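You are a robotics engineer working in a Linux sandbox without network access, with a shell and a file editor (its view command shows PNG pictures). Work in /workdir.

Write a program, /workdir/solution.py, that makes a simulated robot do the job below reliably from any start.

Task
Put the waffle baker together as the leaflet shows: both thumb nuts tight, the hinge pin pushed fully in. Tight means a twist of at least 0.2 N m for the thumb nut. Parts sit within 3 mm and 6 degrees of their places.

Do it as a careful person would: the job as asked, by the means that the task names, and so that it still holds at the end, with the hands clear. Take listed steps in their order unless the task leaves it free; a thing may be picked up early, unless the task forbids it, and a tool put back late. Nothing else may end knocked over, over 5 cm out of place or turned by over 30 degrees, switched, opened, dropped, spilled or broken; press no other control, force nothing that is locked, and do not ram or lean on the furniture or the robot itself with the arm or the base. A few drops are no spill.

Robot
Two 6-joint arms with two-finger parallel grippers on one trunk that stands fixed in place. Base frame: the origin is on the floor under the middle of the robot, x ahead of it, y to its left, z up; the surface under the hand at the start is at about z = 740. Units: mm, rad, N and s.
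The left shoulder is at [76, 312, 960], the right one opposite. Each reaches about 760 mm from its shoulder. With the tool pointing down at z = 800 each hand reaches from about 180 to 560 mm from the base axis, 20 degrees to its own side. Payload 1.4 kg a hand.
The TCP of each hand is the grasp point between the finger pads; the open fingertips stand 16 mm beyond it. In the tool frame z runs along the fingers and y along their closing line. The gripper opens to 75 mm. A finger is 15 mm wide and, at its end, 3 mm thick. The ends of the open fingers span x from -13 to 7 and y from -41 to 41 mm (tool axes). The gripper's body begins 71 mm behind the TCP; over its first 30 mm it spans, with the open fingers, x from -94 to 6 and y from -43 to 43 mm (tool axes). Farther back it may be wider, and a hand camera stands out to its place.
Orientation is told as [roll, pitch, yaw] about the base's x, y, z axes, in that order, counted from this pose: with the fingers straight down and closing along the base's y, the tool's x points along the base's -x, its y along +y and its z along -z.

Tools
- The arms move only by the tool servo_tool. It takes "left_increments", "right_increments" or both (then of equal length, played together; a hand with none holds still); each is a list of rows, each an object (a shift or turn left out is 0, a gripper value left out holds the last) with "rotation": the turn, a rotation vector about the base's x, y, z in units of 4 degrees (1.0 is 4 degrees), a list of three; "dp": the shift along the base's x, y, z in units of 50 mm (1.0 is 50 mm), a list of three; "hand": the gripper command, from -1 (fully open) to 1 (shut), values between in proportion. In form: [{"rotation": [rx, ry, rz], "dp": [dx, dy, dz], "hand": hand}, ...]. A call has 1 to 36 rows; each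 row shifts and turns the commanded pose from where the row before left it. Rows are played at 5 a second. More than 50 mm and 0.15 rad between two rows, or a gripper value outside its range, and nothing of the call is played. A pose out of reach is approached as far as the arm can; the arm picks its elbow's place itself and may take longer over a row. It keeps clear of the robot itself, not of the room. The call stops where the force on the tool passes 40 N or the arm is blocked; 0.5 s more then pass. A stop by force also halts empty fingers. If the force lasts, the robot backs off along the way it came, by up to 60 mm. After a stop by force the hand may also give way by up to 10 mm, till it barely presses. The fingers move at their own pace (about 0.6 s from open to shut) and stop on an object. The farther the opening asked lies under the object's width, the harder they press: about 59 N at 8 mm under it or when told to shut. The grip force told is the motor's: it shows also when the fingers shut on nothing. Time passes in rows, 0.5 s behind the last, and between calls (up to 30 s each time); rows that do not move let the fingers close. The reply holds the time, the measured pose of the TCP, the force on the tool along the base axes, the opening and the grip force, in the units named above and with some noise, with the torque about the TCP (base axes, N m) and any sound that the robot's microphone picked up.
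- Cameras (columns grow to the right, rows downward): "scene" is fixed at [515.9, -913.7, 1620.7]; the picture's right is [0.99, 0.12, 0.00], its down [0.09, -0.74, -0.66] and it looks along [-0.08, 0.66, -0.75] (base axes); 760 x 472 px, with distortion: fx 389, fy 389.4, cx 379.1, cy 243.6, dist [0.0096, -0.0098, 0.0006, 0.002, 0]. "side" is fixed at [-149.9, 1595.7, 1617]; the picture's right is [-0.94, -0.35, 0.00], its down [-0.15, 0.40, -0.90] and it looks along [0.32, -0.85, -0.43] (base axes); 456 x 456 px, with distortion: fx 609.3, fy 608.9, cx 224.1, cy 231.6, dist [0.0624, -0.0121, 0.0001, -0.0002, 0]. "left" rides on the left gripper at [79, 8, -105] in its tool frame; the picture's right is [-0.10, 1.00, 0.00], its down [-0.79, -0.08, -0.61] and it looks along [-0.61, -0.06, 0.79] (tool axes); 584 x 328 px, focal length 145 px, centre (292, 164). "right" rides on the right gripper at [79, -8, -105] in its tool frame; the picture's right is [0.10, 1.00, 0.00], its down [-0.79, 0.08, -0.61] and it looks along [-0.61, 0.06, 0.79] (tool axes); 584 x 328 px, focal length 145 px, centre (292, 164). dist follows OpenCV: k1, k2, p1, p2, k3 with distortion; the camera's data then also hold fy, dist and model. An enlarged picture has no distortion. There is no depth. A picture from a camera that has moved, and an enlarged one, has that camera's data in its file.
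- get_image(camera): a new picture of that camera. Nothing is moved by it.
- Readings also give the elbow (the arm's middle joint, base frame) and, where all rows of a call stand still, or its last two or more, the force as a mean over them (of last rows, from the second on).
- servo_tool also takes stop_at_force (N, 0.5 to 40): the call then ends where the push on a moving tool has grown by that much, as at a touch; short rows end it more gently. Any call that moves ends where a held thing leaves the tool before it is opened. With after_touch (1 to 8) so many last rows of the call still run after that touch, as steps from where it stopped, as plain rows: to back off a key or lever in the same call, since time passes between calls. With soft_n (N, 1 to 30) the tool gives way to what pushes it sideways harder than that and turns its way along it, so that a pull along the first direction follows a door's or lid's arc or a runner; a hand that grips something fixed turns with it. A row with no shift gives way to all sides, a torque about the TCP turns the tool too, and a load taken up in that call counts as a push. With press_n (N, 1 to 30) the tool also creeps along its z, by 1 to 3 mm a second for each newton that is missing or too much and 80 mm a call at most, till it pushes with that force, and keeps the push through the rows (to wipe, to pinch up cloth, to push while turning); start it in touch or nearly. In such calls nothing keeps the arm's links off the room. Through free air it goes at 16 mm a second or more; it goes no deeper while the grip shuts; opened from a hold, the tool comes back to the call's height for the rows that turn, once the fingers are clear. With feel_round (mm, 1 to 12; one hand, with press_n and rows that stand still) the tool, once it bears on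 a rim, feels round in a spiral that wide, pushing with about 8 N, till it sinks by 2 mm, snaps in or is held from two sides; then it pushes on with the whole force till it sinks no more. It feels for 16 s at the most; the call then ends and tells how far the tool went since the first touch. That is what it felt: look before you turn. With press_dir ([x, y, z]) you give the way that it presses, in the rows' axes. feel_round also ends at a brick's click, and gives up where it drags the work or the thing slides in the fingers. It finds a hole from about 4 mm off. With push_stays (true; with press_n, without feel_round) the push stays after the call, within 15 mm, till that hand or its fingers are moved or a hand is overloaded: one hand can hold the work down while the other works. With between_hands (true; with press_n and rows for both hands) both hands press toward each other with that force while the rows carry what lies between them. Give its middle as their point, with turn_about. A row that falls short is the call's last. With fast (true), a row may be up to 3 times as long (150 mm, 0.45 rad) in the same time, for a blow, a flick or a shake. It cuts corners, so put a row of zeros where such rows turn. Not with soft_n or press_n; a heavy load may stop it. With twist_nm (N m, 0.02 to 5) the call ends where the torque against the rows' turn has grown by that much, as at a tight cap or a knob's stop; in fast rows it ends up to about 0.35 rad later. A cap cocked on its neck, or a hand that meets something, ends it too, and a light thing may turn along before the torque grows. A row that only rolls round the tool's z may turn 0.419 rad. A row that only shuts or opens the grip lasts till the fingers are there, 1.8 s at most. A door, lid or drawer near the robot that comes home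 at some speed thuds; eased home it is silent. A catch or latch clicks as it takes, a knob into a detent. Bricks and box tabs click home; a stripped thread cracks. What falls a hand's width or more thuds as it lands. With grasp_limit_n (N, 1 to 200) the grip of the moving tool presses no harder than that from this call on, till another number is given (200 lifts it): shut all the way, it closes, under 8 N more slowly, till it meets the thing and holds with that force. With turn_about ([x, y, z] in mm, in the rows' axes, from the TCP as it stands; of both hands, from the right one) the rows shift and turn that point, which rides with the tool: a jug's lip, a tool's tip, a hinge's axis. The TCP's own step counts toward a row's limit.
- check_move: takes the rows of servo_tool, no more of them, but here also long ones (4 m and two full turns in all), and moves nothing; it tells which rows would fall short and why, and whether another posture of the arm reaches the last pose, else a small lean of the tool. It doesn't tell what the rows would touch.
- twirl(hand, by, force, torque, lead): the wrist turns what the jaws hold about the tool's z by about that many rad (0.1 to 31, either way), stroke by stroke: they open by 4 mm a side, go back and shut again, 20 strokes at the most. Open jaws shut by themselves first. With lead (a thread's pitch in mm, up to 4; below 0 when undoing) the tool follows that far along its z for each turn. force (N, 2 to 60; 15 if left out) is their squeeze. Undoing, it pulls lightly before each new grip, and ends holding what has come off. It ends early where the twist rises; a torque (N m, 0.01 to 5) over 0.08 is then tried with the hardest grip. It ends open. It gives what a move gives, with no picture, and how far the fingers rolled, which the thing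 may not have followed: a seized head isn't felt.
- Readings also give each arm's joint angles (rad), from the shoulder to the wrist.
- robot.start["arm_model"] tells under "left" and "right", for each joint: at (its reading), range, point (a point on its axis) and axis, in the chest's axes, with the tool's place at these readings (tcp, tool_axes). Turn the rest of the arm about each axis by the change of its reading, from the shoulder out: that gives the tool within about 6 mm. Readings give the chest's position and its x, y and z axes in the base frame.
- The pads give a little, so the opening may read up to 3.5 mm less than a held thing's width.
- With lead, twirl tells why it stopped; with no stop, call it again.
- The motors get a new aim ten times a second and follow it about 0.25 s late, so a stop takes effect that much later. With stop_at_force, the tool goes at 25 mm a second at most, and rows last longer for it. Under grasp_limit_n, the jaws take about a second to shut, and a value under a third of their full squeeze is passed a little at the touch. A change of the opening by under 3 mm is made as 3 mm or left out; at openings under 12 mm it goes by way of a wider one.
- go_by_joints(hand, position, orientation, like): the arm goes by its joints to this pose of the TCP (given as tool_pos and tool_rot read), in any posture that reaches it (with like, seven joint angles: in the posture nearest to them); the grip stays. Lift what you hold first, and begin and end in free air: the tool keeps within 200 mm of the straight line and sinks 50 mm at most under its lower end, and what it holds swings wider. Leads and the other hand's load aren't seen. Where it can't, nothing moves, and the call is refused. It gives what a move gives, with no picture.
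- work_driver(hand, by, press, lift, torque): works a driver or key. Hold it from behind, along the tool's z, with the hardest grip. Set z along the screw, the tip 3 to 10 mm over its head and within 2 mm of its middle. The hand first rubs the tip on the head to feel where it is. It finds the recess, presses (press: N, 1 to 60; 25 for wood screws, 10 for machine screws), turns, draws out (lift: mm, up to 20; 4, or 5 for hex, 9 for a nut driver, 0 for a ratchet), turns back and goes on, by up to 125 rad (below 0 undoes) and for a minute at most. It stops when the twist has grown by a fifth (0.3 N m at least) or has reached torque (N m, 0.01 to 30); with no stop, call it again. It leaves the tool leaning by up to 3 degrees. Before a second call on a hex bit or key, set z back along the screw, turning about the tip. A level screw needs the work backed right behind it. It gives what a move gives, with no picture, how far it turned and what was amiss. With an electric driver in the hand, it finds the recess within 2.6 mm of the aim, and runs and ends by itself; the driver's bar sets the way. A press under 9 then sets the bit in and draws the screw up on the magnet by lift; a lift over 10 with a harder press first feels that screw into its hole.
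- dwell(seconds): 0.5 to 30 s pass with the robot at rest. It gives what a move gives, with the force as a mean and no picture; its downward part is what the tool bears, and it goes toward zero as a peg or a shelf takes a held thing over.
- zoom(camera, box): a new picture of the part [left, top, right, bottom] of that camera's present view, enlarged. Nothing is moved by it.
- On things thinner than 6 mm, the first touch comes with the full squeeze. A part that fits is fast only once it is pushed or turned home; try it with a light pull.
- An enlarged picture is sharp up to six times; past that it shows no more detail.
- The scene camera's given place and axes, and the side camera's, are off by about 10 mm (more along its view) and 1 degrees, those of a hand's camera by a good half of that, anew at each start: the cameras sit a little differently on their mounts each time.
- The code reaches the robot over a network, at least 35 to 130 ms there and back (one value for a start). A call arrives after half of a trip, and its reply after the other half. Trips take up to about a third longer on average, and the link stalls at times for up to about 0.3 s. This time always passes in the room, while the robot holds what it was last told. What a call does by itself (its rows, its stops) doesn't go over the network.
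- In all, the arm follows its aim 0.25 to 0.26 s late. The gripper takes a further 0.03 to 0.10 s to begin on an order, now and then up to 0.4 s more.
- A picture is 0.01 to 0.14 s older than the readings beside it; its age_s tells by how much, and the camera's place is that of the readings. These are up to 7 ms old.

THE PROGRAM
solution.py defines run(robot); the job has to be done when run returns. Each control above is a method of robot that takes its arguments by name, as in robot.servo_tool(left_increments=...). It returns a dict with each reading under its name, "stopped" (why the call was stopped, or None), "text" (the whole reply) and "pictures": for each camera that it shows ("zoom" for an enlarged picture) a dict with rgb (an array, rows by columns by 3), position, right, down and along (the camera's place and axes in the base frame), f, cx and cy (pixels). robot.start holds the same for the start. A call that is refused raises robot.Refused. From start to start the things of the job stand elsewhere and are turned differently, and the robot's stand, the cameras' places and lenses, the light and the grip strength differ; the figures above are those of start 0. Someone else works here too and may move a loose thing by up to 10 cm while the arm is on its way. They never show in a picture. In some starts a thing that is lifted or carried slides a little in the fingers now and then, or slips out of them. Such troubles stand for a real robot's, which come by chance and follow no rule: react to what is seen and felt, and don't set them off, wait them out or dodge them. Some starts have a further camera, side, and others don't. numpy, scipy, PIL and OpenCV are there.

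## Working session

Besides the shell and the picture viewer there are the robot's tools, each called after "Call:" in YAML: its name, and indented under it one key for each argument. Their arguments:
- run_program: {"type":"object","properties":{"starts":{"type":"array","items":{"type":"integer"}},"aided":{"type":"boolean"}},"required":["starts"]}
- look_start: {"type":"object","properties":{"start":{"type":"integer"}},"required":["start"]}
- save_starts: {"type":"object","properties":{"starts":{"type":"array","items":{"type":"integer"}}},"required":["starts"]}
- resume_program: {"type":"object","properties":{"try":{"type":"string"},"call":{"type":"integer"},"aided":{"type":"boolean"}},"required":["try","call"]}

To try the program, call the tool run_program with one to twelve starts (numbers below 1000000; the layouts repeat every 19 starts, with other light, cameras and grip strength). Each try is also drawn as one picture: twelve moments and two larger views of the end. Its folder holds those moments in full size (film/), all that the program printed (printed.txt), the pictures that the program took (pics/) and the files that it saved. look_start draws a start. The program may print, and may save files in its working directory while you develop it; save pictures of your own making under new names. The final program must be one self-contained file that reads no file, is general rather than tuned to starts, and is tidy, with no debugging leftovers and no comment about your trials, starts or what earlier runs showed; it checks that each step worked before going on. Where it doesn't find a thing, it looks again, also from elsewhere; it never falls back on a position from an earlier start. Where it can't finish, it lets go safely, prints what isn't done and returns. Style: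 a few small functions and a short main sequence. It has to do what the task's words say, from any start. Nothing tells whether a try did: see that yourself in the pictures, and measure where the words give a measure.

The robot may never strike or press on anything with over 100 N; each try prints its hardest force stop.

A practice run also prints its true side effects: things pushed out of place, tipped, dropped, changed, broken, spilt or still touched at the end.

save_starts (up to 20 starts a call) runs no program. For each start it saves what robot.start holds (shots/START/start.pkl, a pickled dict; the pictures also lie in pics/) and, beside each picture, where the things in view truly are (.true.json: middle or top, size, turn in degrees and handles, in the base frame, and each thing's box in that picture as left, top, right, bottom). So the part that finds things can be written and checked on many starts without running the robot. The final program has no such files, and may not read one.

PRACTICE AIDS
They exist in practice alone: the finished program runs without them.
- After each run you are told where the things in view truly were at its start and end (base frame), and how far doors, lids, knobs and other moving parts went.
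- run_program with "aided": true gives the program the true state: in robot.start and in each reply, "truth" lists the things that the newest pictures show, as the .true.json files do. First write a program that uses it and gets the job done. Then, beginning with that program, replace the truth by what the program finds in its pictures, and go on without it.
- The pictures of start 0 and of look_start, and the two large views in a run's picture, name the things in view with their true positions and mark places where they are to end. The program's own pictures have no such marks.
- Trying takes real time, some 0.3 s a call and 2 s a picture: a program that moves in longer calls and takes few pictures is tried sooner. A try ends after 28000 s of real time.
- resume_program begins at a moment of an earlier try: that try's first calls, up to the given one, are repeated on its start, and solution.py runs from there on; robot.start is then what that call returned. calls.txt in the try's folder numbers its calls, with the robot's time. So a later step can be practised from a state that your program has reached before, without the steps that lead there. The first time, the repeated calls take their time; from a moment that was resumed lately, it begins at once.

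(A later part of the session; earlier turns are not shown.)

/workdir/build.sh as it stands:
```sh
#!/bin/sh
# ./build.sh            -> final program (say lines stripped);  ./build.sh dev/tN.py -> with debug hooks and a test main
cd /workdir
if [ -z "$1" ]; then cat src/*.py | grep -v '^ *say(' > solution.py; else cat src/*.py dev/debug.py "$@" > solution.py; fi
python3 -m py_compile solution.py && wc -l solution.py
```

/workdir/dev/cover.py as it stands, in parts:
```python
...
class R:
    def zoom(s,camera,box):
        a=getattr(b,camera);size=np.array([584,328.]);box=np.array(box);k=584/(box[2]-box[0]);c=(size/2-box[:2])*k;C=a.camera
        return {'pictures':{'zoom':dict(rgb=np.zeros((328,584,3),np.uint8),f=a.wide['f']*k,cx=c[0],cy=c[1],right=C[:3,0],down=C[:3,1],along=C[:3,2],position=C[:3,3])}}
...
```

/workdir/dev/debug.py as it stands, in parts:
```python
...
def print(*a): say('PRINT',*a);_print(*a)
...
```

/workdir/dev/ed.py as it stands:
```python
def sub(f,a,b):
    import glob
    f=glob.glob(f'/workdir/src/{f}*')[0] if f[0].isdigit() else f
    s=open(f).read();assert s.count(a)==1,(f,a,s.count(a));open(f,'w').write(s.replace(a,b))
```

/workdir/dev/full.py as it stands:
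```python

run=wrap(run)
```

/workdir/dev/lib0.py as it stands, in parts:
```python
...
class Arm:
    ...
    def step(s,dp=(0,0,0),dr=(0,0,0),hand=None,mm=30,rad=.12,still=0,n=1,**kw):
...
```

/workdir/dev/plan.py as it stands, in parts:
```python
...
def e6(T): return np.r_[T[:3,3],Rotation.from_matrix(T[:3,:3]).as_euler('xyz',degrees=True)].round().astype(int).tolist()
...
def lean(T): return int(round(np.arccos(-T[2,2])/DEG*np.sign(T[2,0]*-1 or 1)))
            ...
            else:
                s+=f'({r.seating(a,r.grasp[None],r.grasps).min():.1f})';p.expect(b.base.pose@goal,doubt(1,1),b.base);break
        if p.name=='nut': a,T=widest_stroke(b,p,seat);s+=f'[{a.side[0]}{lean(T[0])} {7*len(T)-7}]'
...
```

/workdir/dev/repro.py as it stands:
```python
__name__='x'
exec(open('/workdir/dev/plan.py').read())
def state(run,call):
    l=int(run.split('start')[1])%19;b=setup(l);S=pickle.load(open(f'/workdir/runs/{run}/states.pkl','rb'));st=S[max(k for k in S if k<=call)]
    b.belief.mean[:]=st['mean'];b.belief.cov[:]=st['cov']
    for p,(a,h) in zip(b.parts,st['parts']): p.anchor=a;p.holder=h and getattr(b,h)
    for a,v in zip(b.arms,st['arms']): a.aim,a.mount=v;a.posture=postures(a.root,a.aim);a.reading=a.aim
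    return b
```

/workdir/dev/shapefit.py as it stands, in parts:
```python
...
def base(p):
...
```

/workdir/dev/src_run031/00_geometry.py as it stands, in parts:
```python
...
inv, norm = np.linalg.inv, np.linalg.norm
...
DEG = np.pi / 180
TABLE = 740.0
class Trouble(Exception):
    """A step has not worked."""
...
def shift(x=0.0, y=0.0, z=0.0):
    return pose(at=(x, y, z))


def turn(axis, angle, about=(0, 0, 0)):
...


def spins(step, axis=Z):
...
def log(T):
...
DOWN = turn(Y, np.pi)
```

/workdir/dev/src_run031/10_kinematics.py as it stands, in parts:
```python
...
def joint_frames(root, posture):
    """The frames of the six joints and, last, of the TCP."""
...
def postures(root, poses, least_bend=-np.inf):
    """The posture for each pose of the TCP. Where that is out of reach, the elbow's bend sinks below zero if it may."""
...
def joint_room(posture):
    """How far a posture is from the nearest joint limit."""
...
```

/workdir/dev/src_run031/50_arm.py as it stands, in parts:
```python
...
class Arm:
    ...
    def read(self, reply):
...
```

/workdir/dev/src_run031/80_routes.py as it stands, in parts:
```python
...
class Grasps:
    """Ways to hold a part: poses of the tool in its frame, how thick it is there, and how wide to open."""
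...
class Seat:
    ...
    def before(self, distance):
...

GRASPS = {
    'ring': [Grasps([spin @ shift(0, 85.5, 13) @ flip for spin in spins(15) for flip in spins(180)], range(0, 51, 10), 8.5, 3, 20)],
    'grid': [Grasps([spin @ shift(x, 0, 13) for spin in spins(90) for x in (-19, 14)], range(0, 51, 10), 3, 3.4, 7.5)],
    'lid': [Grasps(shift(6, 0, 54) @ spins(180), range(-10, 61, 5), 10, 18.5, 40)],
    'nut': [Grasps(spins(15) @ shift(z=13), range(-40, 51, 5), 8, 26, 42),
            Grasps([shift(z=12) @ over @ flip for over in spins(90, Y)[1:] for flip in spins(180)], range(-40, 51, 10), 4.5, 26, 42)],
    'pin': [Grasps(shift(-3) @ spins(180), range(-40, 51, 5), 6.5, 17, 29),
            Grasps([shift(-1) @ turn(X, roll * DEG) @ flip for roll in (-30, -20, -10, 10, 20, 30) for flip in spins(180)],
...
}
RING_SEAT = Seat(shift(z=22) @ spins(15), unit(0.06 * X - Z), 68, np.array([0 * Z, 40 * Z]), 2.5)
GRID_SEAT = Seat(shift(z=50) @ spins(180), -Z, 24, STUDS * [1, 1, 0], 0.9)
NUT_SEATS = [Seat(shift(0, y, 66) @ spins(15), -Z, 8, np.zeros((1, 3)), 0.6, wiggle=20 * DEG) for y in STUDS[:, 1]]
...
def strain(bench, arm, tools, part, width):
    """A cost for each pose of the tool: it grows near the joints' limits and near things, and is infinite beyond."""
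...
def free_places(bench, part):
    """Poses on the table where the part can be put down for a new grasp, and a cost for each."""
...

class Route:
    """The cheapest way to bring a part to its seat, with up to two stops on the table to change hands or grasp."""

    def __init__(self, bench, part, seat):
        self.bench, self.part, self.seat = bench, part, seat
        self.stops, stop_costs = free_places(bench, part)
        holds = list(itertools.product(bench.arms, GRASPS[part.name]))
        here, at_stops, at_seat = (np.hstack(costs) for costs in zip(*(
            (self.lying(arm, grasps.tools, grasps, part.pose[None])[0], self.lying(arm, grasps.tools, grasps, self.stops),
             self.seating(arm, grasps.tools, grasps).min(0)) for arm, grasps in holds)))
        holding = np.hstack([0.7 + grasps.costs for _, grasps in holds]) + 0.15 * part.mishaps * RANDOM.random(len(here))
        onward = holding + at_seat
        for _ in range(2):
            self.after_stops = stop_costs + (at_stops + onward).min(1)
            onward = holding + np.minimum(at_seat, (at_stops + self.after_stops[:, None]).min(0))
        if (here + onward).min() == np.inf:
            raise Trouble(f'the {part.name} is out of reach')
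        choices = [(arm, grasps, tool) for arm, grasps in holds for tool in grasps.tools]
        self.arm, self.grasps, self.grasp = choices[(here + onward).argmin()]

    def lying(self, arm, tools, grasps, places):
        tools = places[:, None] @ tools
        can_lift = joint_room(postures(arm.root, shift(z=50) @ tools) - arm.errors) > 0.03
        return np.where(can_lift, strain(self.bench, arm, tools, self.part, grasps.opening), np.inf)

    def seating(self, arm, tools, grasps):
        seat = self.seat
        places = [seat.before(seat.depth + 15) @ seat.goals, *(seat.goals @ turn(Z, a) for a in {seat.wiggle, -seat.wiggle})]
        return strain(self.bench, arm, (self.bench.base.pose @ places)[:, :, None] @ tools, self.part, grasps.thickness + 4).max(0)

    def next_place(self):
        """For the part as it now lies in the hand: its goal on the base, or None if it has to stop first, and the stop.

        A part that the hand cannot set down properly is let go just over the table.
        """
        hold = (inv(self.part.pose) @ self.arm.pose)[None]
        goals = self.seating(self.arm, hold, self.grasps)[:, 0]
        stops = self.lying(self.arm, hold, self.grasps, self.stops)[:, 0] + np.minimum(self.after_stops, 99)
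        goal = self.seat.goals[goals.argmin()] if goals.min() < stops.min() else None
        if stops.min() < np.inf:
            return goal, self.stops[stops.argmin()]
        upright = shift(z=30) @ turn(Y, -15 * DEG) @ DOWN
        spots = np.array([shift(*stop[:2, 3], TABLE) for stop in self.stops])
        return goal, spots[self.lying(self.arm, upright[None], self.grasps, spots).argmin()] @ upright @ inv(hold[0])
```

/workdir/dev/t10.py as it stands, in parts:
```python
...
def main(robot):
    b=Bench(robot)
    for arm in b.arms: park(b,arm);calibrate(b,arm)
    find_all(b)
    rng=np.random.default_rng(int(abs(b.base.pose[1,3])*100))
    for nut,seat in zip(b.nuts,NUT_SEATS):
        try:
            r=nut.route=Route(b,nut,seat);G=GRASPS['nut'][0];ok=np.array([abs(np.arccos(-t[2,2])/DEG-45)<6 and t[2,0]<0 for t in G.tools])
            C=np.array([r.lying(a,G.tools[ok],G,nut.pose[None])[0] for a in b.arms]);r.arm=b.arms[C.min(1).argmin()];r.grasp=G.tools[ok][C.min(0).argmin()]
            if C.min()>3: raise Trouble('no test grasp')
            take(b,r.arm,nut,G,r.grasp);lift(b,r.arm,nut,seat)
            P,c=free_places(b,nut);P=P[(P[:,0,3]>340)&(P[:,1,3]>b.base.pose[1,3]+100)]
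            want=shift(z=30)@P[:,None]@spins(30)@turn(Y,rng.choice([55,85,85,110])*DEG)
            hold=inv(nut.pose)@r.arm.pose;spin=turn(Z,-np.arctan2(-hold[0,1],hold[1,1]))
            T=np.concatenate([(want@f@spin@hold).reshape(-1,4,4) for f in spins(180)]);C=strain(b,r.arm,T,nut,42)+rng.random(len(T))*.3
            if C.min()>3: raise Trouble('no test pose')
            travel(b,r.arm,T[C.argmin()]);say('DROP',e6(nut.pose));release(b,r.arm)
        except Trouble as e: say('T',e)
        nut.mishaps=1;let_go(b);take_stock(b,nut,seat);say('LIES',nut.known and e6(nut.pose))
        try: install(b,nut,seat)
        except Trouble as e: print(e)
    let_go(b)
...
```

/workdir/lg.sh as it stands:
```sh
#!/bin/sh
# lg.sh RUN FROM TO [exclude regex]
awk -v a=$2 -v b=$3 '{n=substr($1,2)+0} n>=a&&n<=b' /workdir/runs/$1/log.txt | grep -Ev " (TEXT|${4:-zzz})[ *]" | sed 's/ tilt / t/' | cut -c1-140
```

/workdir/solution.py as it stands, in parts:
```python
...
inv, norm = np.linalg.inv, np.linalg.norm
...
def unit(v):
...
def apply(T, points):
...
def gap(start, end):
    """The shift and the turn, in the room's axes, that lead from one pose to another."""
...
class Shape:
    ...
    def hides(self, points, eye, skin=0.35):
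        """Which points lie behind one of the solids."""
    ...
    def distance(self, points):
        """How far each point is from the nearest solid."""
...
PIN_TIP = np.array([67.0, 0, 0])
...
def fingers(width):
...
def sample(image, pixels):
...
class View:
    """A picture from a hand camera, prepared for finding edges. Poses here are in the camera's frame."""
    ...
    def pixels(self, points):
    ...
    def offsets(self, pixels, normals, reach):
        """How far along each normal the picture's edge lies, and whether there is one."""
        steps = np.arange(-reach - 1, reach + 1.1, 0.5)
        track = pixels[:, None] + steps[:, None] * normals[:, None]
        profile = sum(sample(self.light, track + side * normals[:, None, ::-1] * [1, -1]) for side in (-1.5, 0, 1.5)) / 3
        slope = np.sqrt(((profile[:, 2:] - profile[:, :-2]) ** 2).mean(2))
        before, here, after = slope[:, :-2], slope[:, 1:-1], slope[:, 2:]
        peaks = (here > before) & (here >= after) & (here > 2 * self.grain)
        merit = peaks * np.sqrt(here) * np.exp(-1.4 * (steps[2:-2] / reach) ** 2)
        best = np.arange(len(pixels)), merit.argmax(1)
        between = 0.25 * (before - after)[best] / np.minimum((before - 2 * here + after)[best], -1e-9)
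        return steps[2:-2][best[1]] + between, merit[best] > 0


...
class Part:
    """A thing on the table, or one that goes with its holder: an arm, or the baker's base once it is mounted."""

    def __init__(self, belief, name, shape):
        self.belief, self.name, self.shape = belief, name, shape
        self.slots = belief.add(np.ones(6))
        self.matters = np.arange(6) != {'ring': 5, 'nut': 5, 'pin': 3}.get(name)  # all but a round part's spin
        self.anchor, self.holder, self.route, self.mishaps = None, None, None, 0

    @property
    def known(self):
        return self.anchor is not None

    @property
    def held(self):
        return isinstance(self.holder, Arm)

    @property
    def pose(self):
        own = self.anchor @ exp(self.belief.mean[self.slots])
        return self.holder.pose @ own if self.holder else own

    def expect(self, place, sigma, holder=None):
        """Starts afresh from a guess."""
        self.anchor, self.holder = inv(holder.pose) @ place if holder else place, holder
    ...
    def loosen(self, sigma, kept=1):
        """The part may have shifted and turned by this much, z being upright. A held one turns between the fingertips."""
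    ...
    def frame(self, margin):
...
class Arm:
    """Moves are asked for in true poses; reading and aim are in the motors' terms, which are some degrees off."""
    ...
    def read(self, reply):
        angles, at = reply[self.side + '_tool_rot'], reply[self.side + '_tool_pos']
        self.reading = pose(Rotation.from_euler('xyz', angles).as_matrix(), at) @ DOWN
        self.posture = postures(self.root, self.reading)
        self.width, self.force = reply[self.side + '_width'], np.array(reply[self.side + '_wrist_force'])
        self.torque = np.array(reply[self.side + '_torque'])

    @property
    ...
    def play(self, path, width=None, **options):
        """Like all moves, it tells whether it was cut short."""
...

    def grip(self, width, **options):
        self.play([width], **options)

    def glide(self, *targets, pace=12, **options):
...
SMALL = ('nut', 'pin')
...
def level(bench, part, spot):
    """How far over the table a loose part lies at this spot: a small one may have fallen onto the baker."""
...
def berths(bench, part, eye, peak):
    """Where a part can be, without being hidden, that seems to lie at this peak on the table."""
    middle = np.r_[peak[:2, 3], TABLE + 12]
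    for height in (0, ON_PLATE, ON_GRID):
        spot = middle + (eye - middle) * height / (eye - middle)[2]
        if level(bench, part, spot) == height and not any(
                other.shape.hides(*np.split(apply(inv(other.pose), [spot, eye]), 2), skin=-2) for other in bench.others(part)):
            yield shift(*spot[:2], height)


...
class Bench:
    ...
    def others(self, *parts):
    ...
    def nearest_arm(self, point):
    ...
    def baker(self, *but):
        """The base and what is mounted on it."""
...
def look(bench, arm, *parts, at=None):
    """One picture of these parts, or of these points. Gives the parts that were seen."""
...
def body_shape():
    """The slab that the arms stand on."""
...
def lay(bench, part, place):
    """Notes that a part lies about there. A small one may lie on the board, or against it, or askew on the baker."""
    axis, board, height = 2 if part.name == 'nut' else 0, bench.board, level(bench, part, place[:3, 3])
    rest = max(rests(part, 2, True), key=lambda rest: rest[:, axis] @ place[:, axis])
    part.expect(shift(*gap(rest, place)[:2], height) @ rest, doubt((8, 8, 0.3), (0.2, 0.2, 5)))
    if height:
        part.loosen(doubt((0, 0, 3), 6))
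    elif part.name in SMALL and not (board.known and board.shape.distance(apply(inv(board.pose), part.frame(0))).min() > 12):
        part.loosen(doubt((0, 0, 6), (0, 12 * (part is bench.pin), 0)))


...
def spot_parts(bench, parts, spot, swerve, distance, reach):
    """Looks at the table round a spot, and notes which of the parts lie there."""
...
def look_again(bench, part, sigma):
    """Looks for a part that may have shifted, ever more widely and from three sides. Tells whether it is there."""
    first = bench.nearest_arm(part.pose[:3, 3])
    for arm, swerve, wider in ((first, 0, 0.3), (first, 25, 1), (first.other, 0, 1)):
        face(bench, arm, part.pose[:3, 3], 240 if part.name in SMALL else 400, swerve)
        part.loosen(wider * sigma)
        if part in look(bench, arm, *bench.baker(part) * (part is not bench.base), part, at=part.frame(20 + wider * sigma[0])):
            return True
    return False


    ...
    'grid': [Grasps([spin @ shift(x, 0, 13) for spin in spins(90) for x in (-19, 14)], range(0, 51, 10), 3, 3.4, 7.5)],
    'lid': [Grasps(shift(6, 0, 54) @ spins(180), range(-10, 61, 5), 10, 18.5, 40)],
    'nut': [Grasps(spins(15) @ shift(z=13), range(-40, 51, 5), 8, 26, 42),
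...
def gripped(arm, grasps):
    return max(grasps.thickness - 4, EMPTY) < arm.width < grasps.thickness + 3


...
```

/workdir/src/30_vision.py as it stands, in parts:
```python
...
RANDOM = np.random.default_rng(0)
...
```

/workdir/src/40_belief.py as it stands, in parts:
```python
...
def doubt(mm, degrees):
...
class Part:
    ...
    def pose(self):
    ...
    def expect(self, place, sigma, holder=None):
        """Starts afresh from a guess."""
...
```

```bash
cd /workdir && cat > /tmp/e.py <<'E'
exec(open('/workdir/dev/ed.py').read())
sub('80','''range(-40, 51, 10), 4.5, 26, 42)],
''','''range(-40, 51, 10), 4.5, 26, 42),
            Grasps(shift(z=9.5) @ turn(Y, -np.pi / 2) @ spins(90)[1::2], range(20, 56, 5), 4.5, 19, 36)],
''')
E
python3 /tmp/e.py; cat > /tmp/r.py <<'E'
exec(open('/workdir/dev/repro.py').read())
for dx in (0,-20,-50,-100):
    b=state('032_start34',258);p=[n for n in b.nuts if not n.holder][0];p.expect(shift(dx)@p.pose,doubt(1,1));s=str(e6(p.pose))
    for k in range(4):
        t0=time.time()
        try: r=Route(b,p,NUT_SEATS[0])
        except Trouble as e: s+=' FAIL';break
        a=r.arm;a.posture=postures(a.root,p.pose@r.grasp)-a.errors;c=r.lying(a,r.grasp[None],r.grasps,p.pose[None])[0,0]
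        goal,stop=r.next_place();s+=f" {a.side[0].upper()}{r.grasps.thickness} lean {lean(p.pose@r.grasp)}({c:.1f}) {time.time()-t0:.0f}s"
        if goal is None: p.expect(stop,doubt(1,1));s+=f'>{e6(stop)}>'
        else: break
    print(s)
E
python3 /tmp/r.py 2>&1 | grep -v -i gimbal | cut -c1-250
```

```text
[745, 413, 753, -180, 90, 36] FAIL
[725, 413, 753, -180, 90, 36] L26 lean 50(0.3) 12s>[520, 222, 746, 0, 51, 90]> L26 lean -19(0.0) 12s
[695, 413, 753, -180, 90, 36] L26 lean 40(0.4) 12s>[470, 222, 746, 0, 51, 90]> L26 lean -19(0.0) 12s
[645, 413, 753, -180, 90, 36] L26 lean 30(0.1) 12s>[470, 222, 746, 0, 51, 90]> L26 lean -19(0.0) 12s
```

```bash
cd /workdir && cat > /tmp/e.py <<'E'
exec(open('/workdir/dev/ed.py').read())
sub('80','''        return strain(self.bench, arm, (self.bench.base.pose @ places)[:, :, None] @ tools, self.part, grasps.thickness + 4).max(0)
''','''        costs = strain(self.bench, arm, (self.bench.base.pose @ places)[:, :, None] @ tools, self.part, grasps.thickness + 4)
        finger_ahead = abs((seat.goals[0] @ tools)[:, :3, 1] @ seat.way) > 0.7
        return np.where(finger_ahead, np.inf, costs.max(0))
''')
E
python3 /tmp/e.py; sed -i 's/for dx in (0,-20,-50,-100):/for dx in (-20,-50,-100,-150,-220):/; s/shift(dx)@p.pose/shift(dx)@turn(Z,65*DEG,p.pose[:3,3])@p.pose/' /tmp/r.py; python3 /tmp/r.py 2>&1 | grep -v -i gimbal | cut -c1-250
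sed -e 's/rng.choice(\[55,85,85,110\])/90/' -e 's/^        try: install(b,nut,seat)/        F=GRASPS["nut"][2];keep_=[g.costs.copy() for g in GRASPS["nut"]]\n        _ly=Route.lying;Route.lying=lambda s,a,t,g,p:_ly(s,a,t,g,p)+(9 if len(p)==1 and g is not F else 0)\n        try: carry(b,nut,seat)\n        except Trouble as e: print(e);let_go(b);take_stock(b,nut,seat)\n        Route.lying=_ly\n        try: install(b,nut,seat)/' dev/t10.py > dev/t12.py; ./build.sh dev/t12.py
```

```text
[725, 413, 753, -180, 90, 101] L19 lean 50(2.6) 12s>[526, 190, 753, 120, 90, 0]> L26 lean -20(0.1) 13s
[695, 413, 753, -180, 90, 101] L19 lean 40(0.4) 12s>[526, 190, 753, 120, 90, 0]> L26 lean -20(0.1) 13s
[645, 413, 753, -180, 90, 101] L19 lean 30(0.1) 13s>[526, 190, 753, 120, 90, 0]> L26 lean -20(0.1) 14s
[595, 413, 753, -180, 90, 101] L19 lean 20(0.1) 13s>[470, 242, 753, 90, 90, 0]> L26 lean -20(0.1) 13s
[525, 413, 753, -180, 90, 101] L26 lean -20(0.3) 13s
1536 solution.py
```

Call:
run_program:
  starts: [23,25]
  aided: true

```text
start 23: the program ran to its end; ended at 1368 s after 521 calls; force stops 0; side effects: none; picture: runs/033_start23/film.png
truly, at the start (base frame, mm): waffle baker base middle [534.0, 9.0, 784.0], turned -91.0 degrees; drip ring middle [386.0, 254.0, 750.0], turned -8.0 degrees; waffle grid middle [451.0, -433.0, 749.0], turned -110.0 degrees; waffle baker lid middle [415.0, -207.0, 770.0], turned -91.0 degrees; hinge pin middle [430.0, 487.0, 747.0], turned 96.0 degrees; thumb nut middle [341.0, 506.0, 749.0], turned 21.0 degrees; thumb nut middle [351.0, 383.0, 749.0], turned -165.0 degrees
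truly, at the end (base frame, mm): waffle baker base middle [534.0, 9.0, 784.0], turned -91.0 degrees; drip ring middle [369.0, 41.0, 766.0], turned 96.0 degrees; waffle grid middle [451.0, -433.0, 749.0], turned -110.0 degrees; waffle baker lid middle [415.0, -207.0, 770.0], turned -91.0 degrees; hinge pin middle [430.0, 487.0, 747.0], turned 96.0 degrees; thumb nut middle [308.0, 79.0, 760.0], turned -33.0 degrees; thumb nut middle [548.0, -91.0, 815.0], turned -54.0 degrees; small parts board middle [495.0, 493.0, 748.0], turned -96.0 degrees; letter l tile middle [397.0, -704.0, 775.0], turned -92.0 degrees; letter f tile middle [467.0, -706.0, 775.0], turned -92.0 degrees; letter l tile middle [396.0, -760.0, 775.0], turned -92.0 degrees; letter a tile middle [537.0, -709.0, 775.0], turned -92.0 degrees; letter h tile middle [466.0, -762.0, 775.0], turned -92.0 degrees; tile holder middle [466.0, -762.0, 749.0], turned -92.0 degrees
solution.py:1406: UserWarning: Gimbal lock detected. Setting third angle to zero since it is not possible to uniquely determine all angles.
  carry(bench, part, seat)
Mishap: the left hand was stopped on its way.
Mishap: the left hand was stopped on its way.
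Mishap: the nut has slipped.
Mishap: the fingers have missed the nut.
Mishap: the fingers have missed the nut.
Mishap: the nut is not where it was.
Mishap: the nut is not where it was.
Mishap: the nut is not where it was.
Mishap: the fingers have missed the nut.
Mishap: the nut is not where it was.
Mishap: the nut is not where it was.
Mishap: the fingers have missed the nut.
Mishap: the nut is not where it was.
Mishap: the nut is not where it was.
the nut could not be fitted

start 25: the program ran to its end; ended at 537 s after 333 calls; force stops 0; side effects: none; picture: runs/033_start25/film.png
truly, at the start (base frame, mm): waffle baker base middle [521.0, -85.0, 784.0], turned -94.0 degrees; drip ring middle [487.0, 142.0, 750.0], turned -93.0 degrees; waffle grid middle [421.0, -554.0, 749.0], turned 160.0 degrees; waffle baker lid middle [437.0, -314.0, 770.0], turned 89.0 degrees; hinge pin middle [407.0, 357.0, 747.0], turned -102.0 degrees; thumb nut middle [283.0, 258.0, 749.0], turned 17.0 degrees; thumb nut middle [580.0, 275.0, 749.0], turned -72.0 degrees; small parts board middle [473.0, 337.0, 748.0], turned -93.0 degrees; letter l tile middle [380.0, -815.0, 775.0], turned -93.0 degrees
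truly, at the end (base frame, mm): waffle baker base middle [521.0, -85.0, 784.0], turned -94.0 degrees; drip ring middle [490.0, 143.0, 750.0], turned -95.0 degrees; waffle grid middle [421.0, -554.0, 749.0], turned 160.0 degrees; waffle baker lid middle [437.0, -314.0, 770.0], turned 89.0 degrees; hinge pin middle [407.0, 357.0, 747.0], turned -102.0 degrees; thumb nut middle [529.0, -186.0, 815.0], turned -39.0 degrees; thumb nut middle [544.0, 13.0, 815.0], turned -63.0 degrees; small parts board middle [473.0, 337.0, 748.0], turned -93.0 degrees; letter l tile middle [380.0, -815.0, 775.0], turned -93.0 degrees
solution.py:1530: UserWarning: Gimbal lock detected. Setting third angle to zero since it is not possible to uniquely determine all angles.
  try: carry(b,nut,seat)
Mishap: the left hand was stopped on its way.
solution.py:1406: UserWarning: Gimbal lock detected. Setting third angle to zero since it is not possible to uniquely determine all angles.
  carry(bench, part, seat)
```

```bash
cd /workdir && for s in 23 25; do echo == $s; grep -E 'DROP|LIES|ROUTE|GRIP|HELD|STAGE|PRINT|STOP|SHORT|SITS' runs/033_start$s/log.txt | head -24 | cut -c1-150; done; python3 - <<'E'
import re
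for l in open('/workdir/runs/033_start23/log.txt'):
    w=l.split()
    if len(w)>4 and w[3]=='ring' and int(w[0][1:])<200: print(re.sub(r'inn \[[^]]*\] ','',l.strip())[:120])
E
```

```text
== 23
c42 GRIP 24.60 [0.4 -0.1 -2.2 0.4 -0.2 0.1] [-0.2 -0.4 1.8]
c44 STOP stopped in row 4 (left hand): the held thing left the tool; the commanded pose is now the measured one
c53 LIES [303.5 507 759 -180 0 30]
c53 ROUTE nut left [-2.1 0 0.5 180 0 0]
c64 GRIP 24.60 [-1.2 0.2 -0.5 0.1 -0.4 0.3] [1.9 2 3]
c66 HELD 24.60 [0.8 0 0.1 -0.2 0.1 0.3]
c66 STAGE [520 330 759 180 0 30]
c75 ROUTE nut left [-6.1 0 0.9 180 50 0]
c85 GRIP 24.40 [0.3 0.1 -0.5 -0.2 -0.3 0.2] [0.6 -0.3 0.7]
c87 HELD 24.40 [-0.7 0 -0.5 0.1 1.3 0]
c87 STAGE [270 392 753.1 90 90 0]
c88 STOP stopped in row 6 (left hand): the held thing left the tool; the commanded pose is now the measured one
c88 PRINT Mishap: the left hand was stopped on its way.
c97 ROUTE nut left [-11.5 0 14.1 -180 90 0]
c104 GRIP 24.80 [-0.2 1.6 -0.4 0 -0.1 -0.3] [-2.4 0.7 1.4]
c106 HELD 24.80 [-0.2 -0.2 -0.8 0.1 -0.1 0]
c106 STAGE [316 73.1 746.2 0 51 60]
c107 STOP stopped in row 9 (left hand): the held thing left the tool; the commanded pose is now the measured one
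c107 PRINT Mishap: the left hand was stopped on its way.
c120 ROUTE nut left [-15.9 0 10.9 0 -60 0]
c131 GRIP 26.90 [-1 -0.9 0 0.2 -0.2 0.3] [1.1 -0.1 -0.2]
c133 HELD 26.90 [0.7 -1.5 -0.1 0.3 2.1 -0.3]
c135 PRINT Mishap: the nut has slipped.
c141 STOP stopped in row 4 (left hand): the force on the tool changed by as much as was asked; the commanded pose now lies on the row's line, as far a
== 25
c47 GRIP 24.40 [-0.6 -1.2 -0.6 0 -0.2 0] [-2.8 0 0.1]
c49 DROP [369.8 227.4 772.3 38 89.4 -81.7]
c61 LIES [370.1 233 753.1 179.7 90 60.3]
c61 ROUTE nut left [-12.9 -2.5 9.5 -90 0 110]
c69 GRIP 18.50 [-1.8 -1.1 -1.2 0 -0.3 0.1] [-0.2 0.6 1.5]
c71 HELD 18.50 [-1.5 1.4 0.1 0 0 0.3]
c71 STAGE [326 140.4 753.1 120 90 0]
c75 STOP stopped in row 4 (left hand): the force on the tool changed by as much as was asked; the commanded pose now lies on the row's line, as far al
c78 ROUTE nut left [-15.9 0 10.9 0 -60 0]
c86 GRIP 24.40 [0.2 1 -1.7 0.1 -0.1 0.1] [-0.5 0.9 1.6]
c88 HELD 24.40 [-1.4 -0.4 0 0.2 1.9 -0.1]
c89 STOP stopped in row 5 (left hand): the held thing left the tool; the commanded pose is now the measured one
c89 PRINT Mishap: the left hand was stopped on its way.
c99 ROUTE nut left [-6.1 0 0.9 180 50 0]
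c109 GRIP 24.80 [0.9 -0.3 -0.2 0 0.1 0.6] [-0.6 0.9 0.4]
c111 HELD 24.80 [-0.4 -0.3 1 0.8 1.3 0.4]
c111 STAGE [364 219.6 753.1 -60 90 0]
c119 ROUTE nut left [-15.9 0 10.9 0 -60 0]
c130 GRIP 24.40 [-0.4 0 -0.8 0 -0.1 0.2] [-0.9 0.5 0.6]
c132 HELD 24.40 [-0.9 0.5 0.1 0.7 1.5 -0.1]
c203 SITS nut 0.02 0.24
c213 GRIP 24.80 [2.6 -0.1 -0.5 0.1 0.1 0.1] [0.6 1.7 0.5]
c215 DROP [373.2 184.3 775.5 -90.1 16.1 -150.3]
c227 LIES [369.3 181.1 753.1 179.5 90 118.5]
c24 o10 l ring q0.56 n280 at [-167.5 237 -0.8 0 -0.1 0.5] err [6.1 -0.1 0] tilt 0
c26 o11 l ring q0.60 n325 at [-166.4 239.1 -0.3 0.1 -0.2 0.4] err [7.1 3.1 0.1] tilt 0
c51 o19 l ring q0.55 n168 at [-168.3 240.8 0.3 0.1 -0.1 0.2]
c95 o30 l ring q0.49 n258 at [-168 241.6 0.6 0.1 -0.2 0.5] err [14.4 2.5 0] tilt 0
c114 o36 l ring q0.51 n321 at [-166.5 241.9 0.7 0.1 -0.2 0.4] err [15.9 3.4 0.1] tilt 0
c116 o37 l ring q0.58 n277 at [-165.8 242 0.8 0.1 -0.3 0.4] err [16.7 3.2 0.1] tilt 0
c118 o38 l ring q0.51 n273 at [-166 242 0.8 0.1 -0.3 0.4] err [16.8 3.3 0.1] tilt 0
c149 o47 l ring q0.00 n273 at [-164.9 241.6 0.7 0.1 -0.3 0.3] err [35.3 217.3 -15.9] tilt 11
c151 o48 l ring q0.00 n280 at [-164.9 241.6 0.7 0.1 -0.3 0.3] err [35.3 217.3 -15.9] tilt 11
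c177 o55 l ring q0.00 n275 at [-165.3 242 0.8 0.1 -0.3 0.2] err [34.4 217.3 -15.9] tilt 11
c179 o56 l ring q0.00 n281 at [-165.3 242 0.8 0.1 -0.3 0.2] err [34.4 217.3 -15.9] tilt 11
```

```bash
cd /workdir && python3 - <<'E'
import glob,collections,numpy as np
D=collections.defaultdict(list)
for f in glob.glob('runs/0[23][0-9]_start*/log.txt'):
    n=None
    for l in open(f):
        w=l.split()
        if len(w)>2 and w[1]=='ROUTE': n=w[2]
        if len(w)>2 and w[1]=='GRIP' and n: D[n].append(float(w[2]))
        if len(w)>6 and w[1]=='TURN':
            try: D['turn'].append(float(w[6]))
            except: pass
for k,v in D.items(): v=sorted(v);print(k,len(v),v[:6],np.median(v),v[-8:])
E
cat > /tmp/e.py <<'E'
exec(open('/workdir/dev/ed.py').read())
s=open('/workdir/src/80_routes.py').read()
a=s.index('class Route:')
s=s[:a]+'''class Route:
    """The cheapest way to bring a part to its seat, with up to two stops on the table to change hands or grasp."""

    def __init__(self, bench, part, seat):
        self.bench, self.part, self.seat = bench, part, seat
        self.stops, stop_costs = free_places(bench, part)
        holds = list(itertools.product(bench.arms, GRASPS[part.name]))
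        here, at_stops, at_seat = (np.hstack(costs) for costs in zip(*(self.costs(*hold) for hold in holds)))
        holding = np.hstack([0.7 + grasps.costs for _, grasps in holds])
        holding += 0.15 * part.mishaps * RANDOM.random(len(holding))
        onward = holding + at_seat
        for _ in range(2):
            self.after_stops = stop_costs + (at_stops + onward).min(1)
            onward = holding + np.minimum(at_seat, (at_stops + self.after_stops[:, None]).min(0))
        if (here + onward).min() == np.inf:
            raise Trouble(f'the {part.name} is out of reach')
        choices = [(arm, grasps, tool) for arm, grasps in holds for tool in grasps.tools]
        self.arm, self.grasps, self.grasp = choices[(here + onward).argmin()]

    def costs(self, arm, grasps):
        """What each of the grasps costs where the part lies, at each stop and at the seat."""
        here = [self.lying(arm, self.part.pose @ grasps.tools, width) for width in (grasps.opening, grasps.thickness)]
        at_stops = self.lying(arm, self.stops[:, None] @ grasps.tools, grasps.opening)
        return np.max(here, 0), at_stops, self.seating(arm, grasps.tools, grasps.thickness).min(0)

    def lying(self, arm, tools, width):
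        can_lift = joint_room(postures(arm.root, shift(z=50) @ tools) - arm.errors) > 0.03
        return np.where(can_lift, strain(self.bench, arm, tools, self.part, width), np.inf)

    def seating(self, arm, holds, thickness):
        seat = self.seat
        places = [seat.before(seat.depth + 15) @ seat.goals]
        places += [seat.goals @ turn(Z, angle) for angle in {seat.wiggle, -seat.wiggle}]
        costs = strain(self.bench, arm, (self.bench.base.pose @ places)[:, :, None] @ holds, self.part, thickness + 4)
        finger_ahead = abs((seat.goals[0] @ holds)[:, :3, 1] @ seat.way) > 0.7
        return np.where(finger_ahead, np.inf, costs.max(0))

    def next_place(self):
        """For the part as it now lies in the hand: its goal on the base (None if it has to stop first), and the stop.

        A part that the hand cannot set down properly is let go just over the table.
        """
        hold = inv(self.part.pose) @ self.arm.pose
        goals = self.seating(self.arm, hold[None], self.grasps.thickness)[:, 0]
        stops = self.lying(self.arm, self.stops @ hold, self.grasps.opening) + np.minimum(self.after_stops, 99)
        goal = self.seat.goals[goals.argmin()] if goals.min() < stops.min() else None
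        if stops.min() < np.inf:
            return goal, self.stops[stops.argmin()]
        tools = np.array([shift(*stop[:2, 3], TABLE + 30) for stop in self.stops]) @ turn(Y, -15 * DEG) @ DOWN
        return goal, tools[self.lying(self.arm, tools, self.grasps.opening).argmin()] @ inv(hold)
'''
open('/workdir/src/80_routes.py','w').write(s)
E
python3 /tmp/e.py; sed -i 's/r.lying(a,r.grasp\[None\],r.grasps,p.pose\[None\])\[0,0\]/r.lying(a,(p.pose@r.grasp)[None],r.grasps.opening)[0]/; s/r.seating(a,r.grasp\[None\],r.grasps)/r.seating(a,r.grasp[None],r.grasps.thickness)/' dev/plan.py /tmp/r.py; DX=10 python3 dev/plan.py 0 3 12 14; ./lg.sh 033_start25 71 78
```

```text
nut 167 [18.1, 18.5, 24.0, 24.0, 24.1, 24.1] 24.6 [25.0, 25.0, 25.0, 26.9, 35.4, 35.4, 35.6, 35.9]
ring 56 [1.5, 1.6, 1.8, 1.8, 1.8, 1.8] 2.2 [2.8, 2.8, 2.8, 2.9, 2.9, 2.9, 2.9, 2.9]
grid 65 [0.0, 0.0, 0.0, 3.1, 3.1, 3.1] 3.4 [3.5, 3.5, 3.5, 3.6, 3.6, 3.6, 3.6, 3.6]
turn 1471 [0.0, 24.0, 24.0, 24.0, 24.0, 24.0] 24.6 [25.2, 25.2, 25.2, 25.2, 25.2, 25.2, 25.2, 25.2]
lid 54 [19.4, 19.7, 19.7, 19.7, 19.7, 19.7] 19.8 [20.0, 20.0, 20.0, 20.0, 20.0, 20.0, 20.0, 20.0]
pin 103 [0.0, 0.0, 0.0, 6.3, 6.5, 6.5] 15.4 [16.0, 16.1, 16.1, 16.3, 16.3, 16.6, 16.6, 16.6]
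0 ring:L20(0.0)(0.3) grid:R30(0.0)(0.2) nut:L20(0.3)(0.1)[l30 133] nut:R20(0.0)(0.1)[r10 133] lid:R30(0.1)(0.1) pin:L10(0.0)>320,30>R25(0.0)(0.4) 22s
3 ring:L10(0.0)(0.3) grid:R40(0.2)(0.2) nut:L40(0.2)(0.0)[l10 133] nut:L40(0.0)(0.1)[r50 119] lid:R45(0.1)(0.4) pin:L22(0.0)>320,80>R35(0.0)(0.9) 22s
12 ring:L20(0.0)(0.2) grid:R40(0.0)(0.2) nut:L20(0.0)(0.1)[l15 140] nut:R30(0.1)(0.1)[r20 133] lid:R40(0.0)(0.4) pin:L-28(5.2)>320,80>R35(0.0)(0.6) 22s
14 ring:L30(0.0)(0.3) grid:R40(0.1)(0.3) nut:L25(0.1)(0.1)[l45 133] nut:L5(0.0)>370,80>R35(0.0)(0.1)[r45 105] lid:R50(0.0)(0.1) pin:L10s(0.0)>370,180>R45(0.0)(1.0) 23s
c71 o25 l nut* q0.41 n59 inn [-0.6 -0.5 1.1 0.1 0 0] at [-196.6 302.6 35.7 -39.2 89.7 -153.4] err [-8.6 6 1.1] t90
c71 HELD 18.50 [-1.5 1.4 0.1 0 0 0.3]
c71 STAGE [326 140.4 753.1 120 90 0]
c73 o26 l nut* q0.42 n59 inn [0.5 0.5 0 -0.1 0.1 0] at [-228.6 205 39 -36.3 89.9 -151.2] err [-7.5 3.8 2.2] t90
c75 STOP stopped in row 4 (left hand): the force on the tool changed by as much as was asked; the commanded pose now lies on the row's line,
c78 o27 l nut q0.46 n93 inn [-2.1 4.9 -0.1 -0.1 0.3 0.2] at [-225.5 205.8 12.9 2.1 89.9 -112.5] err [-6.4 2.3 0.1] t90
c78 ROUTE nut left [-15.9 0 10.9 0 -60 0]
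```

```bash
cd /workdir && cat > /tmp/e.py <<'E'
exec(open('/workdir/dev/ed.py').read())
sub('85','arm.width < grasps.thickness + 3','arm.width < grasps.thickness + 0.8')
sub('80','range(-10, 61, 5), 10, 18.5, 40)','range(-10, 61, 5), 10, 20.5, 40)')
sub('50','''        self.width, self.force = reply[self.side + '_width'], np.array(reply[self.side + '_wrist_force'])
        self.torque = np.array(reply[self.side + '_torque'])
''','''        self.width = reply[self.side + '_width']
''')
sub('50','''    def grip(self, width, **options):
        self.play([width], **options)
''','''    def grip(self, width):
        self.play([width])
''')
E
python3 /tmp/e.py; cat >> dev/debug.py <<'E'
_read=Arm.read
def aread(self,reply): _read(self,reply);self.force=np.array(reply[self.side+'_wrist_force']);self.torque=np.array(reply[self.side+'_torque'])
Arm.read=aread
import warnings;warnings.filterwarnings('ignore',message='Gimbal')
E
./build.sh; awk 'length>120{print FILENAME": "FNR": "length}' src/*.py | wc -l; awk 'length>120{print FILENAME":"FNR": "$0}' src/*.py | cut -c5-; python3 -m pyflakes solution.py 2>&1 | head
```

```text
1422 solution.py
24
20_shapes.py:69:             outer, inner = (np.sqrt(np.maximum(r * r / square - miss, 0)) for r in (radius - skin, bore and bore + skin))
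30_vision.py:101:         profile = sum(sample(self.light, track + side * normals[:, None, ::-1] * [1, -1]) for side in (-1.5, 0, 1.5)) / 3
40_belief.py:81:         """The part may have shifted and turned by this much, z being upright. A held one turns between the fingertips."""
50_arm.py:57:         picture = self.robot.zoom(camera=self.side, box=np.r_[middle - half, middle + half].tolist())['pictures']['zoom']
50_arm.py:60:         return View(picture, [(inv(self.camera) @ arm.pose, arm.width, arm is self) for arm in (self, self.other) if masked])
50_arm.py:74:         return np.array([joint_frames(self.root, posture + self.errors)[-1] for posture in np.linspace(start, end, count + 1)])
50_arm.py:77:         """The rows that lead through these poses, or that stand still for the fingers where a width is given instead."""
50_arm.py:86:             rows += [{'dp': (step[:3] / count / 50).tolist(), 'rotation': (step[3:] / count / (4 * DEG)).tolist()}] * count
60_looking.py:56:                 other.shape.hides(*np.split(apply(inv(other.pose), [spot, eye]), 2), skin=-2) for other in bench.others(part)):
60_looking.py:71:         taken = any(other.name == part.name and norm(np.cross(gap(other.pose, place)[:3], unit(gap(camera, place)[:3]))) < 20
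70_planning.py:10:     rows += [np.linspace([-44, 0, -115, 36], [-44, 0, -230, 45], 4), np.linspace([10, 0, -125, 12], [88, 0, -116, 24], 4)]
70_planning.py:89:     solids = [(body_shape(), shift()), *((part.shape, inv(part.pose)) for part in bench.baker() if part.name not in SMALL)]
70_planning.py:92:     return tools[(np.minimum(ease, 1) - 0.1 * hidden - abs(choices - [0, lean, distance]) @ [0.002, 0.001, 0.001]).argmax()]
75_finding.py:17:     elif part.name in SMALL and not (board.known and board.shape.distance(apply(inv(board.pose), part.frame(0))).min() > 12):
75_finding.py:47:     spot_parts(bench, [part], np.r_[part.pose[:2, 3], TABLE + level(bench, part, part.pose[:3, 3])], swerve, distance, reach)
75_finding.py:78:         if part in look(bench, arm, *bench.baker(part) * (part is not bench.base), part, at=part.frame(20 + wider * sigma[0])):
80_routes.py:30:     It comes in along `way`, is guided over the last `depth` mm, and must have its `marks` in line within `play` by then.
80_routes.py:43:     'ring': [Grasps([spin @ shift(0, 85.5, 13) @ flip for spin in spins(15) for flip in spins(180)], range(0, 51, 10), 8.5, 3, 20)],
80_routes.py:47:             Grasps([shift(z=12) @ over @ flip for over in spins(90, Y)[1:] for flip in spins(180)], range(-40, 51, 10), 4.5, 26, 42),
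80_routes.py:50:             Grasps([shift(-1) @ turn(X, roll * DEG) @ flip for roll in (-30, -20, -10, 10, 20, 30) for flip in spins(180)],
80_routes.py:58: PIN_SEAT = Seat(shift(*HINGE - 11 * Y) @ turn(Z, np.pi / 2) @ spins(5, X), Y, 56, np.array([0 * X, PIN_TIP]), 1.3, slack=35)
85_handling.py:16:     errors = apply(inv(bench.base.pose) @ part.pose, seat.marks) - [apply(goal, seat.marks) + aside for goal in seat.goals]
85_handling.py:78:     points = np.concatenate([apply(bench.base.pose @ seat.before(out) @ goal, seat.marks) for out in (0, seat.depth + 5)])
88_screwing.py:84:         pin.expect(bench.base.pose @ seat.before(out / 2) @ seat.goals[0], doubt((out / 2 + 3, 0.2, 0.2), 0.3), bench.base)
python3.13: No module named pyflakes
```

```bash
cd /workdir && cat > /tmp/e.py <<'E'
exec(open('/workdir/dev/ed.py').read())
sub('20','''            outer, inner = (np.sqrt(np.maximum(r * r / square - miss, 0)) for r in (radius - skin, bore and bore + skin))
''','''            outer, inner = (np.sqrt(np.maximum(r * r / square - miss, 0))
                            for r in (radius - skin, bore + skin if bore else 0))
''')
sub('30','''        track = pixels[:, None] + steps[:, None] * normals[:, None]
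        profile = sum(sample(self.light, track + side * normals[:, None, ::-1] * [1, -1]) for side in (-1.5, 0, 1.5)) / 3
''','''        track, along = pixels[:, None] + steps[:, None] * normals[:, None], normals[:, None, ::-1] * [1, -1]
        profile = sum(sample(self.light, track + side * along) for side in (-1.5, 0, 1.5)) / 3
''')
sub('40','"""The part may have shifted and turned by this much, z being upright. A held one turns between the fingertips."""','"""The part may have shifted and turned by this much (z is up). A held one turns between the fingertips."""')
sub('50','''        picture = self.robot.zoom(camera=self.side, box=np.r_[middle - half, middle + half].tolist())['pictures']['zoom']
''','''        box = np.r_[middle - half, middle + half].tolist()
        picture = self.robot.zoom(camera=self.side, box=box)['pictures']['zoom']
''')
sub('50','''        return View(picture, [(inv(self.camera) @ arm.pose, arm.width, arm is self) for arm in (self, self.other) if masked])
''','''        hands = [(inv(self.camera) @ arm.pose, arm.width, arm is self) for arm in (self, self.other)]
        return View(picture, hands if masked else [])
''')
sub('50','''        return np.array([joint_frames(self.root, posture + self.errors)[-1] for posture in np.linspace(start, end, count + 1)])
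''','''        return np.array([self.pose_at(posture) for posture in np.linspace(start, end, count + 1)])
''')
sub('50','''    @property
    def pose(self):
        return joint_frames(self.root, self.posture + self.errors)[-1]

    @property
    def commanded(self):
        return joint_frames(self.root, postures(self.root, self.aim) + self.errors)[-1]
''','''    def pose_at(self, posture):
        return joint_frames(self.root, posture + self.errors)[-1]

    @property
    def pose(self):
        return self.pose_at(self.posture)

    @property
    def commanded(self):
        return self.pose_at(postures(self.root, self.aim))
''')
sub('50','"""The rows that lead through these poses, or that stand still for the fingers where a width is given instead."""','"""The rows that lead through these poses; where a width is given instead, they wait for the fingers."""')
sub('50','''            rows += [{'dp': (step[:3] / count / 50).tolist(), 'rotation': (step[3:] / count / (4 * DEG)).tolist()}] * count
''','''            step /= count
            rows += [{'dp': (step[:3] / 50).tolist(), 'rotation': (step[3:] / (4 * DEG)).tolist()}] * count
''')
sub('60','''        if level(bench, part, spot) == height and not any(
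                other.shape.hides(*np.split(apply(inv(other.pose), [spot, eye]), 2), skin=-2) for other in bench.others(part)):
            yield''','''        hidden = (other.shape.hides(apply(inv(other.pose), [spot]), apply(inv(other.pose), eye), skin=-2)
                  for other in bench.others(part))
        if level(bench, part, spot) == height and not any(hidden):
            yield''')
sub('60','''        taken = any(other.name == part.name and norm(np.cross(gap(other.pose, place)[:3], unit(gap(camera, place)[:3]))) < 20
''','''        sight = unit(gap(camera, place)[:3])
        taken = any(other.name == part.name and norm(np.cross(gap(other.pose, place)[:3], sight)) < 20
''')
sub('70','''    rows += [np.linspace([-44, 0, -115, 36], [-44, 0, -230, 45], 4), np.linspace([10, 0, -125, 12], [88, 0, -116, 24], 4)]
''','''    rows += [np.linspace([-44, 0, -115, 36], [-44, 0, -230, 45], 4),
             np.linspace([10, 0, -125, 12], [88, 0, -116, 24], 4)]
''')
sub('70','''    solids = [(body_shape(), shift()), *((part.shape, inv(part.pose)) for part in bench.baker() if part.name not in SMALL)]
''','''    solids = [(part.shape, inv(part.pose)) for part in bench.baker() if part.name not in SMALL]
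    solids.append((body_shape(), shift()))
''')
sub('70','''    return tools[(np.minimum(ease, 1) - 0.1 * hidden - abs(choices - [0, lean, distance]) @ [0.002, 0.001, 0.001]).argmax()]
''','''    departure = abs(choices - [0, lean, distance]) @ [0.002, 0.001, 0.001]
    return tools[(np.minimum(ease, 1) - 0.1 * hidden - departure).argmax()]
''')
sub('75','''    if height:
        part.loosen(doubt((0, 0, 3), 6))
    elif part.name in SMALL and not (board.known and board.shape.distance(apply(inv(board.pose), part.frame(0))).min() > 12):
''','''    off_board = board.known and board.shape.distance(apply(inv(board.pose), part.frame(0))).min() > 12
    if height:
        part.loosen(doubt((0, 0, 3), 6))
    elif part.name in SMALL and not off_board:
''')
sub('75','''    spot_parts(bench, [part], np.r_[part.pose[:2, 3], TABLE + level(bench, part, part.pose[:3, 3])], swerve, distance, reach)
''','''    spot = np.r_[part.pose[:2, 3], TABLE + level(bench, part, part.pose[:3, 3])]
    spot_parts(bench, [part], spot, swerve, distance, reach)
''')
sub('75','''    first = bench.nearest_arm(part.pose[:3, 3])
''','''    first, landmarks = bench.nearest_arm(part.pose[:3, 3]), [] if part is bench.base else bench.baker(part)
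''')
sub('75','look(bench, arm, *bench.baker(part) * (part is not bench.base), part,','look(bench, arm, *landmarks, part,')
sub('80','''    It comes in along `way`, is guided over the last `depth` mm, and must have its `marks` in line within `play` by then.
    It is turned to and fro by `wiggle` as it goes in, and may be let go with `slack` mm of the way left.
''','''    It comes in along `way` and is guided over the last `depth` mm; by then its `marks` must be in line within `play`.
    It is turned to and fro by `wiggle` as it goes in, and may be let go with `slack` mm of the way left.
''')
s=open('/workdir/src/80_routes.py').read()
a,b=s.index('GRASPS = {'),s.index('RING_SEAT =')
s=s[:a]+'''FLIPS = spins(180)
GRASPS = {
    # by its wall
    'ring': [Grasps([spin @ shift(0, 85.5, 13) @ flip for spin in spins(15) for flip in FLIPS],
                    range(0, 51, 10), 8.5, 3, 20)],
    # by one of its ribs
    'grid': [Grasps([spin @ shift(x, 0, 13) for spin in spins(90) for x in (-19, 14)], range(0, 51, 10), 3, 3.4, 7.5)],
    # by its handle
    'lid': [Grasps(shift(6, 0, 54) @ FLIPS, range(-10, 61, 5), 10, 20.5, 40)],
    # by its rim as it stands, by its rim when it has tumbled, and by its faces
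    'nut': [Grasps(spins(15) @ shift(z=13), range(-40, 51, 5), 8, 26, 42),
            Grasps([shift(z=12) @ over @ flip for over in spins(90, Y)[1:] for flip in FLIPS],
                   range(-40, 51, 10), 4.5, 26, 42),
            Grasps(shift(z=9.5) @ turn(Y, -np.pi / 2) @ turn(Z, np.pi / 2) @ FLIPS, range(20, 56, 5), 4.5, 19, 36)],
    # by its head from above, by its head from the side, and by its shaft
    'pin': [Grasps(shift(-3) @ FLIPS, range(-40, 51, 5), 6.5, 17, 29),
            Grasps([shift(-1) @ turn(X, roll * DEG) @ flip for roll in (-30, -20, -10, 10, 20, 30) for flip in FLIPS],
                   range(-20, 31, 10), 5, 17, 26),
            Grasps(shift(26) @ FLIPS, range(-10, 31, 10), 4.5, 7, 17)],
}
'''+s[b:]
open('/workdir/src/80_routes.py','w').write(s)
sub('80',''' @ spins(5, X), Y, 56, np.array([0 * X, PIN_TIP]), 1.3, slack=35)''',''' @ spins(5, X),
                Y, 56, np.array([0 * X, PIN_TIP]), 1.3, slack=35)''')
sub('85','''    errors = apply(inv(bench.base.pose) @ part.pose, seat.marks) - [apply(goal, seat.marks) + aside for goal in seat.goals]
''','''    marks = apply(inv(bench.base.pose) @ part.pose, seat.marks)
    errors = marks - [apply(goal, seat.marks) + aside for goal in seat.goals]
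''')
sub('85','''    points = np.concatenate([apply(bench.base.pose @ seat.before(out) @ goal, seat.marks) for out in (0, seat.depth + 5)])
''','''    points = np.vstack([apply(bench.base.pose @ seat.before(out) @ goal, seat.marks) for out in (0, seat.depth + 5)])
''')
sub('88','''        pin.expect(bench.base.pose @ seat.before(out / 2) @ seat.goals[0], doubt((out / 2 + 3, 0.2, 0.2), 0.3), bench.base)
''','''        halfway = bench.base.pose @ seat.before(out / 2) @ seat.goals[0]
        pin.expect(halfway, doubt((out / 2 + 3, 0.2, 0.2), 0.3), bench.base)
''')
E
python3 /tmp/e.py; sed -i -e :a -e '/^\n*$/{$d;N;ba' -e '}' src/10_kinematics.py; ./build.sh; awk 'length>120' solution.py; python3 - <<'E'
import ast,re,collections
s=open('/workdir/solution.py').read();t=ast.parse(s);cnt=collections.Counter(re.findall(r'[A-Za-z_]\w*',s))
names={n.name for n in ast.walk(t) if isinstance(n,(ast.FunctionDef,ast.ClassDef))}|{n.id for n in ast.walk(t) if isinstance(n,ast.Name)}|{n.attr for n in ast.walk(t) if isinstance(n,ast.Attribute) and isinstance(n.ctx,ast.Store)}
print('once:',[n for n in names if cnt[n]==1 and n not in dir(__builtins__)])
for f in ast.walk(t):
    if isinstance(f,ast.FunctionDef):
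        st={n.id for n in ast.walk(f) if isinstance(n,ast.Name) and isinstance(n.ctx,ast.Store)}|{a.arg for a in f.args.args}
        ld={n.id for n in ast.walk(f) if isinstance(n,ast.Name) and isinstance(n.ctx,ast.Load)}
        if st-ld-{'_','self'}: print(f.name,st-ld-{'_','self'})
E
grep -c '^$' solution.py; grep -n -A3 '^$' solution.py | awk -F'[:-]' '$2==""{c++; if(c>=3) print "3 blanks at",$1; next}{c=0}' | head -3; ./build.sh dev/full.py
```

```text
1446 solution.py
once: ['JOINT_AXES']
290
3 blanks at 19
3 blanks at 35
3 blanks at 91
1539 solution.py
```

```bash
cd /workdir && sed -i '/^JOINT_AXES/d' src/10_kinematics.py && ./build.sh && python3 -c "
import re;s=open('/workdir/solution.py').read();print([s[:m.start()].count('\n') for m in re.finditer(r'\n{4,}',s)])"; ./build.sh dev/full.py; rm -rf dev/src_run034; cp -r src dev/src_run034
```

```text
1445 solution.py
[]
1538 solution.py
```

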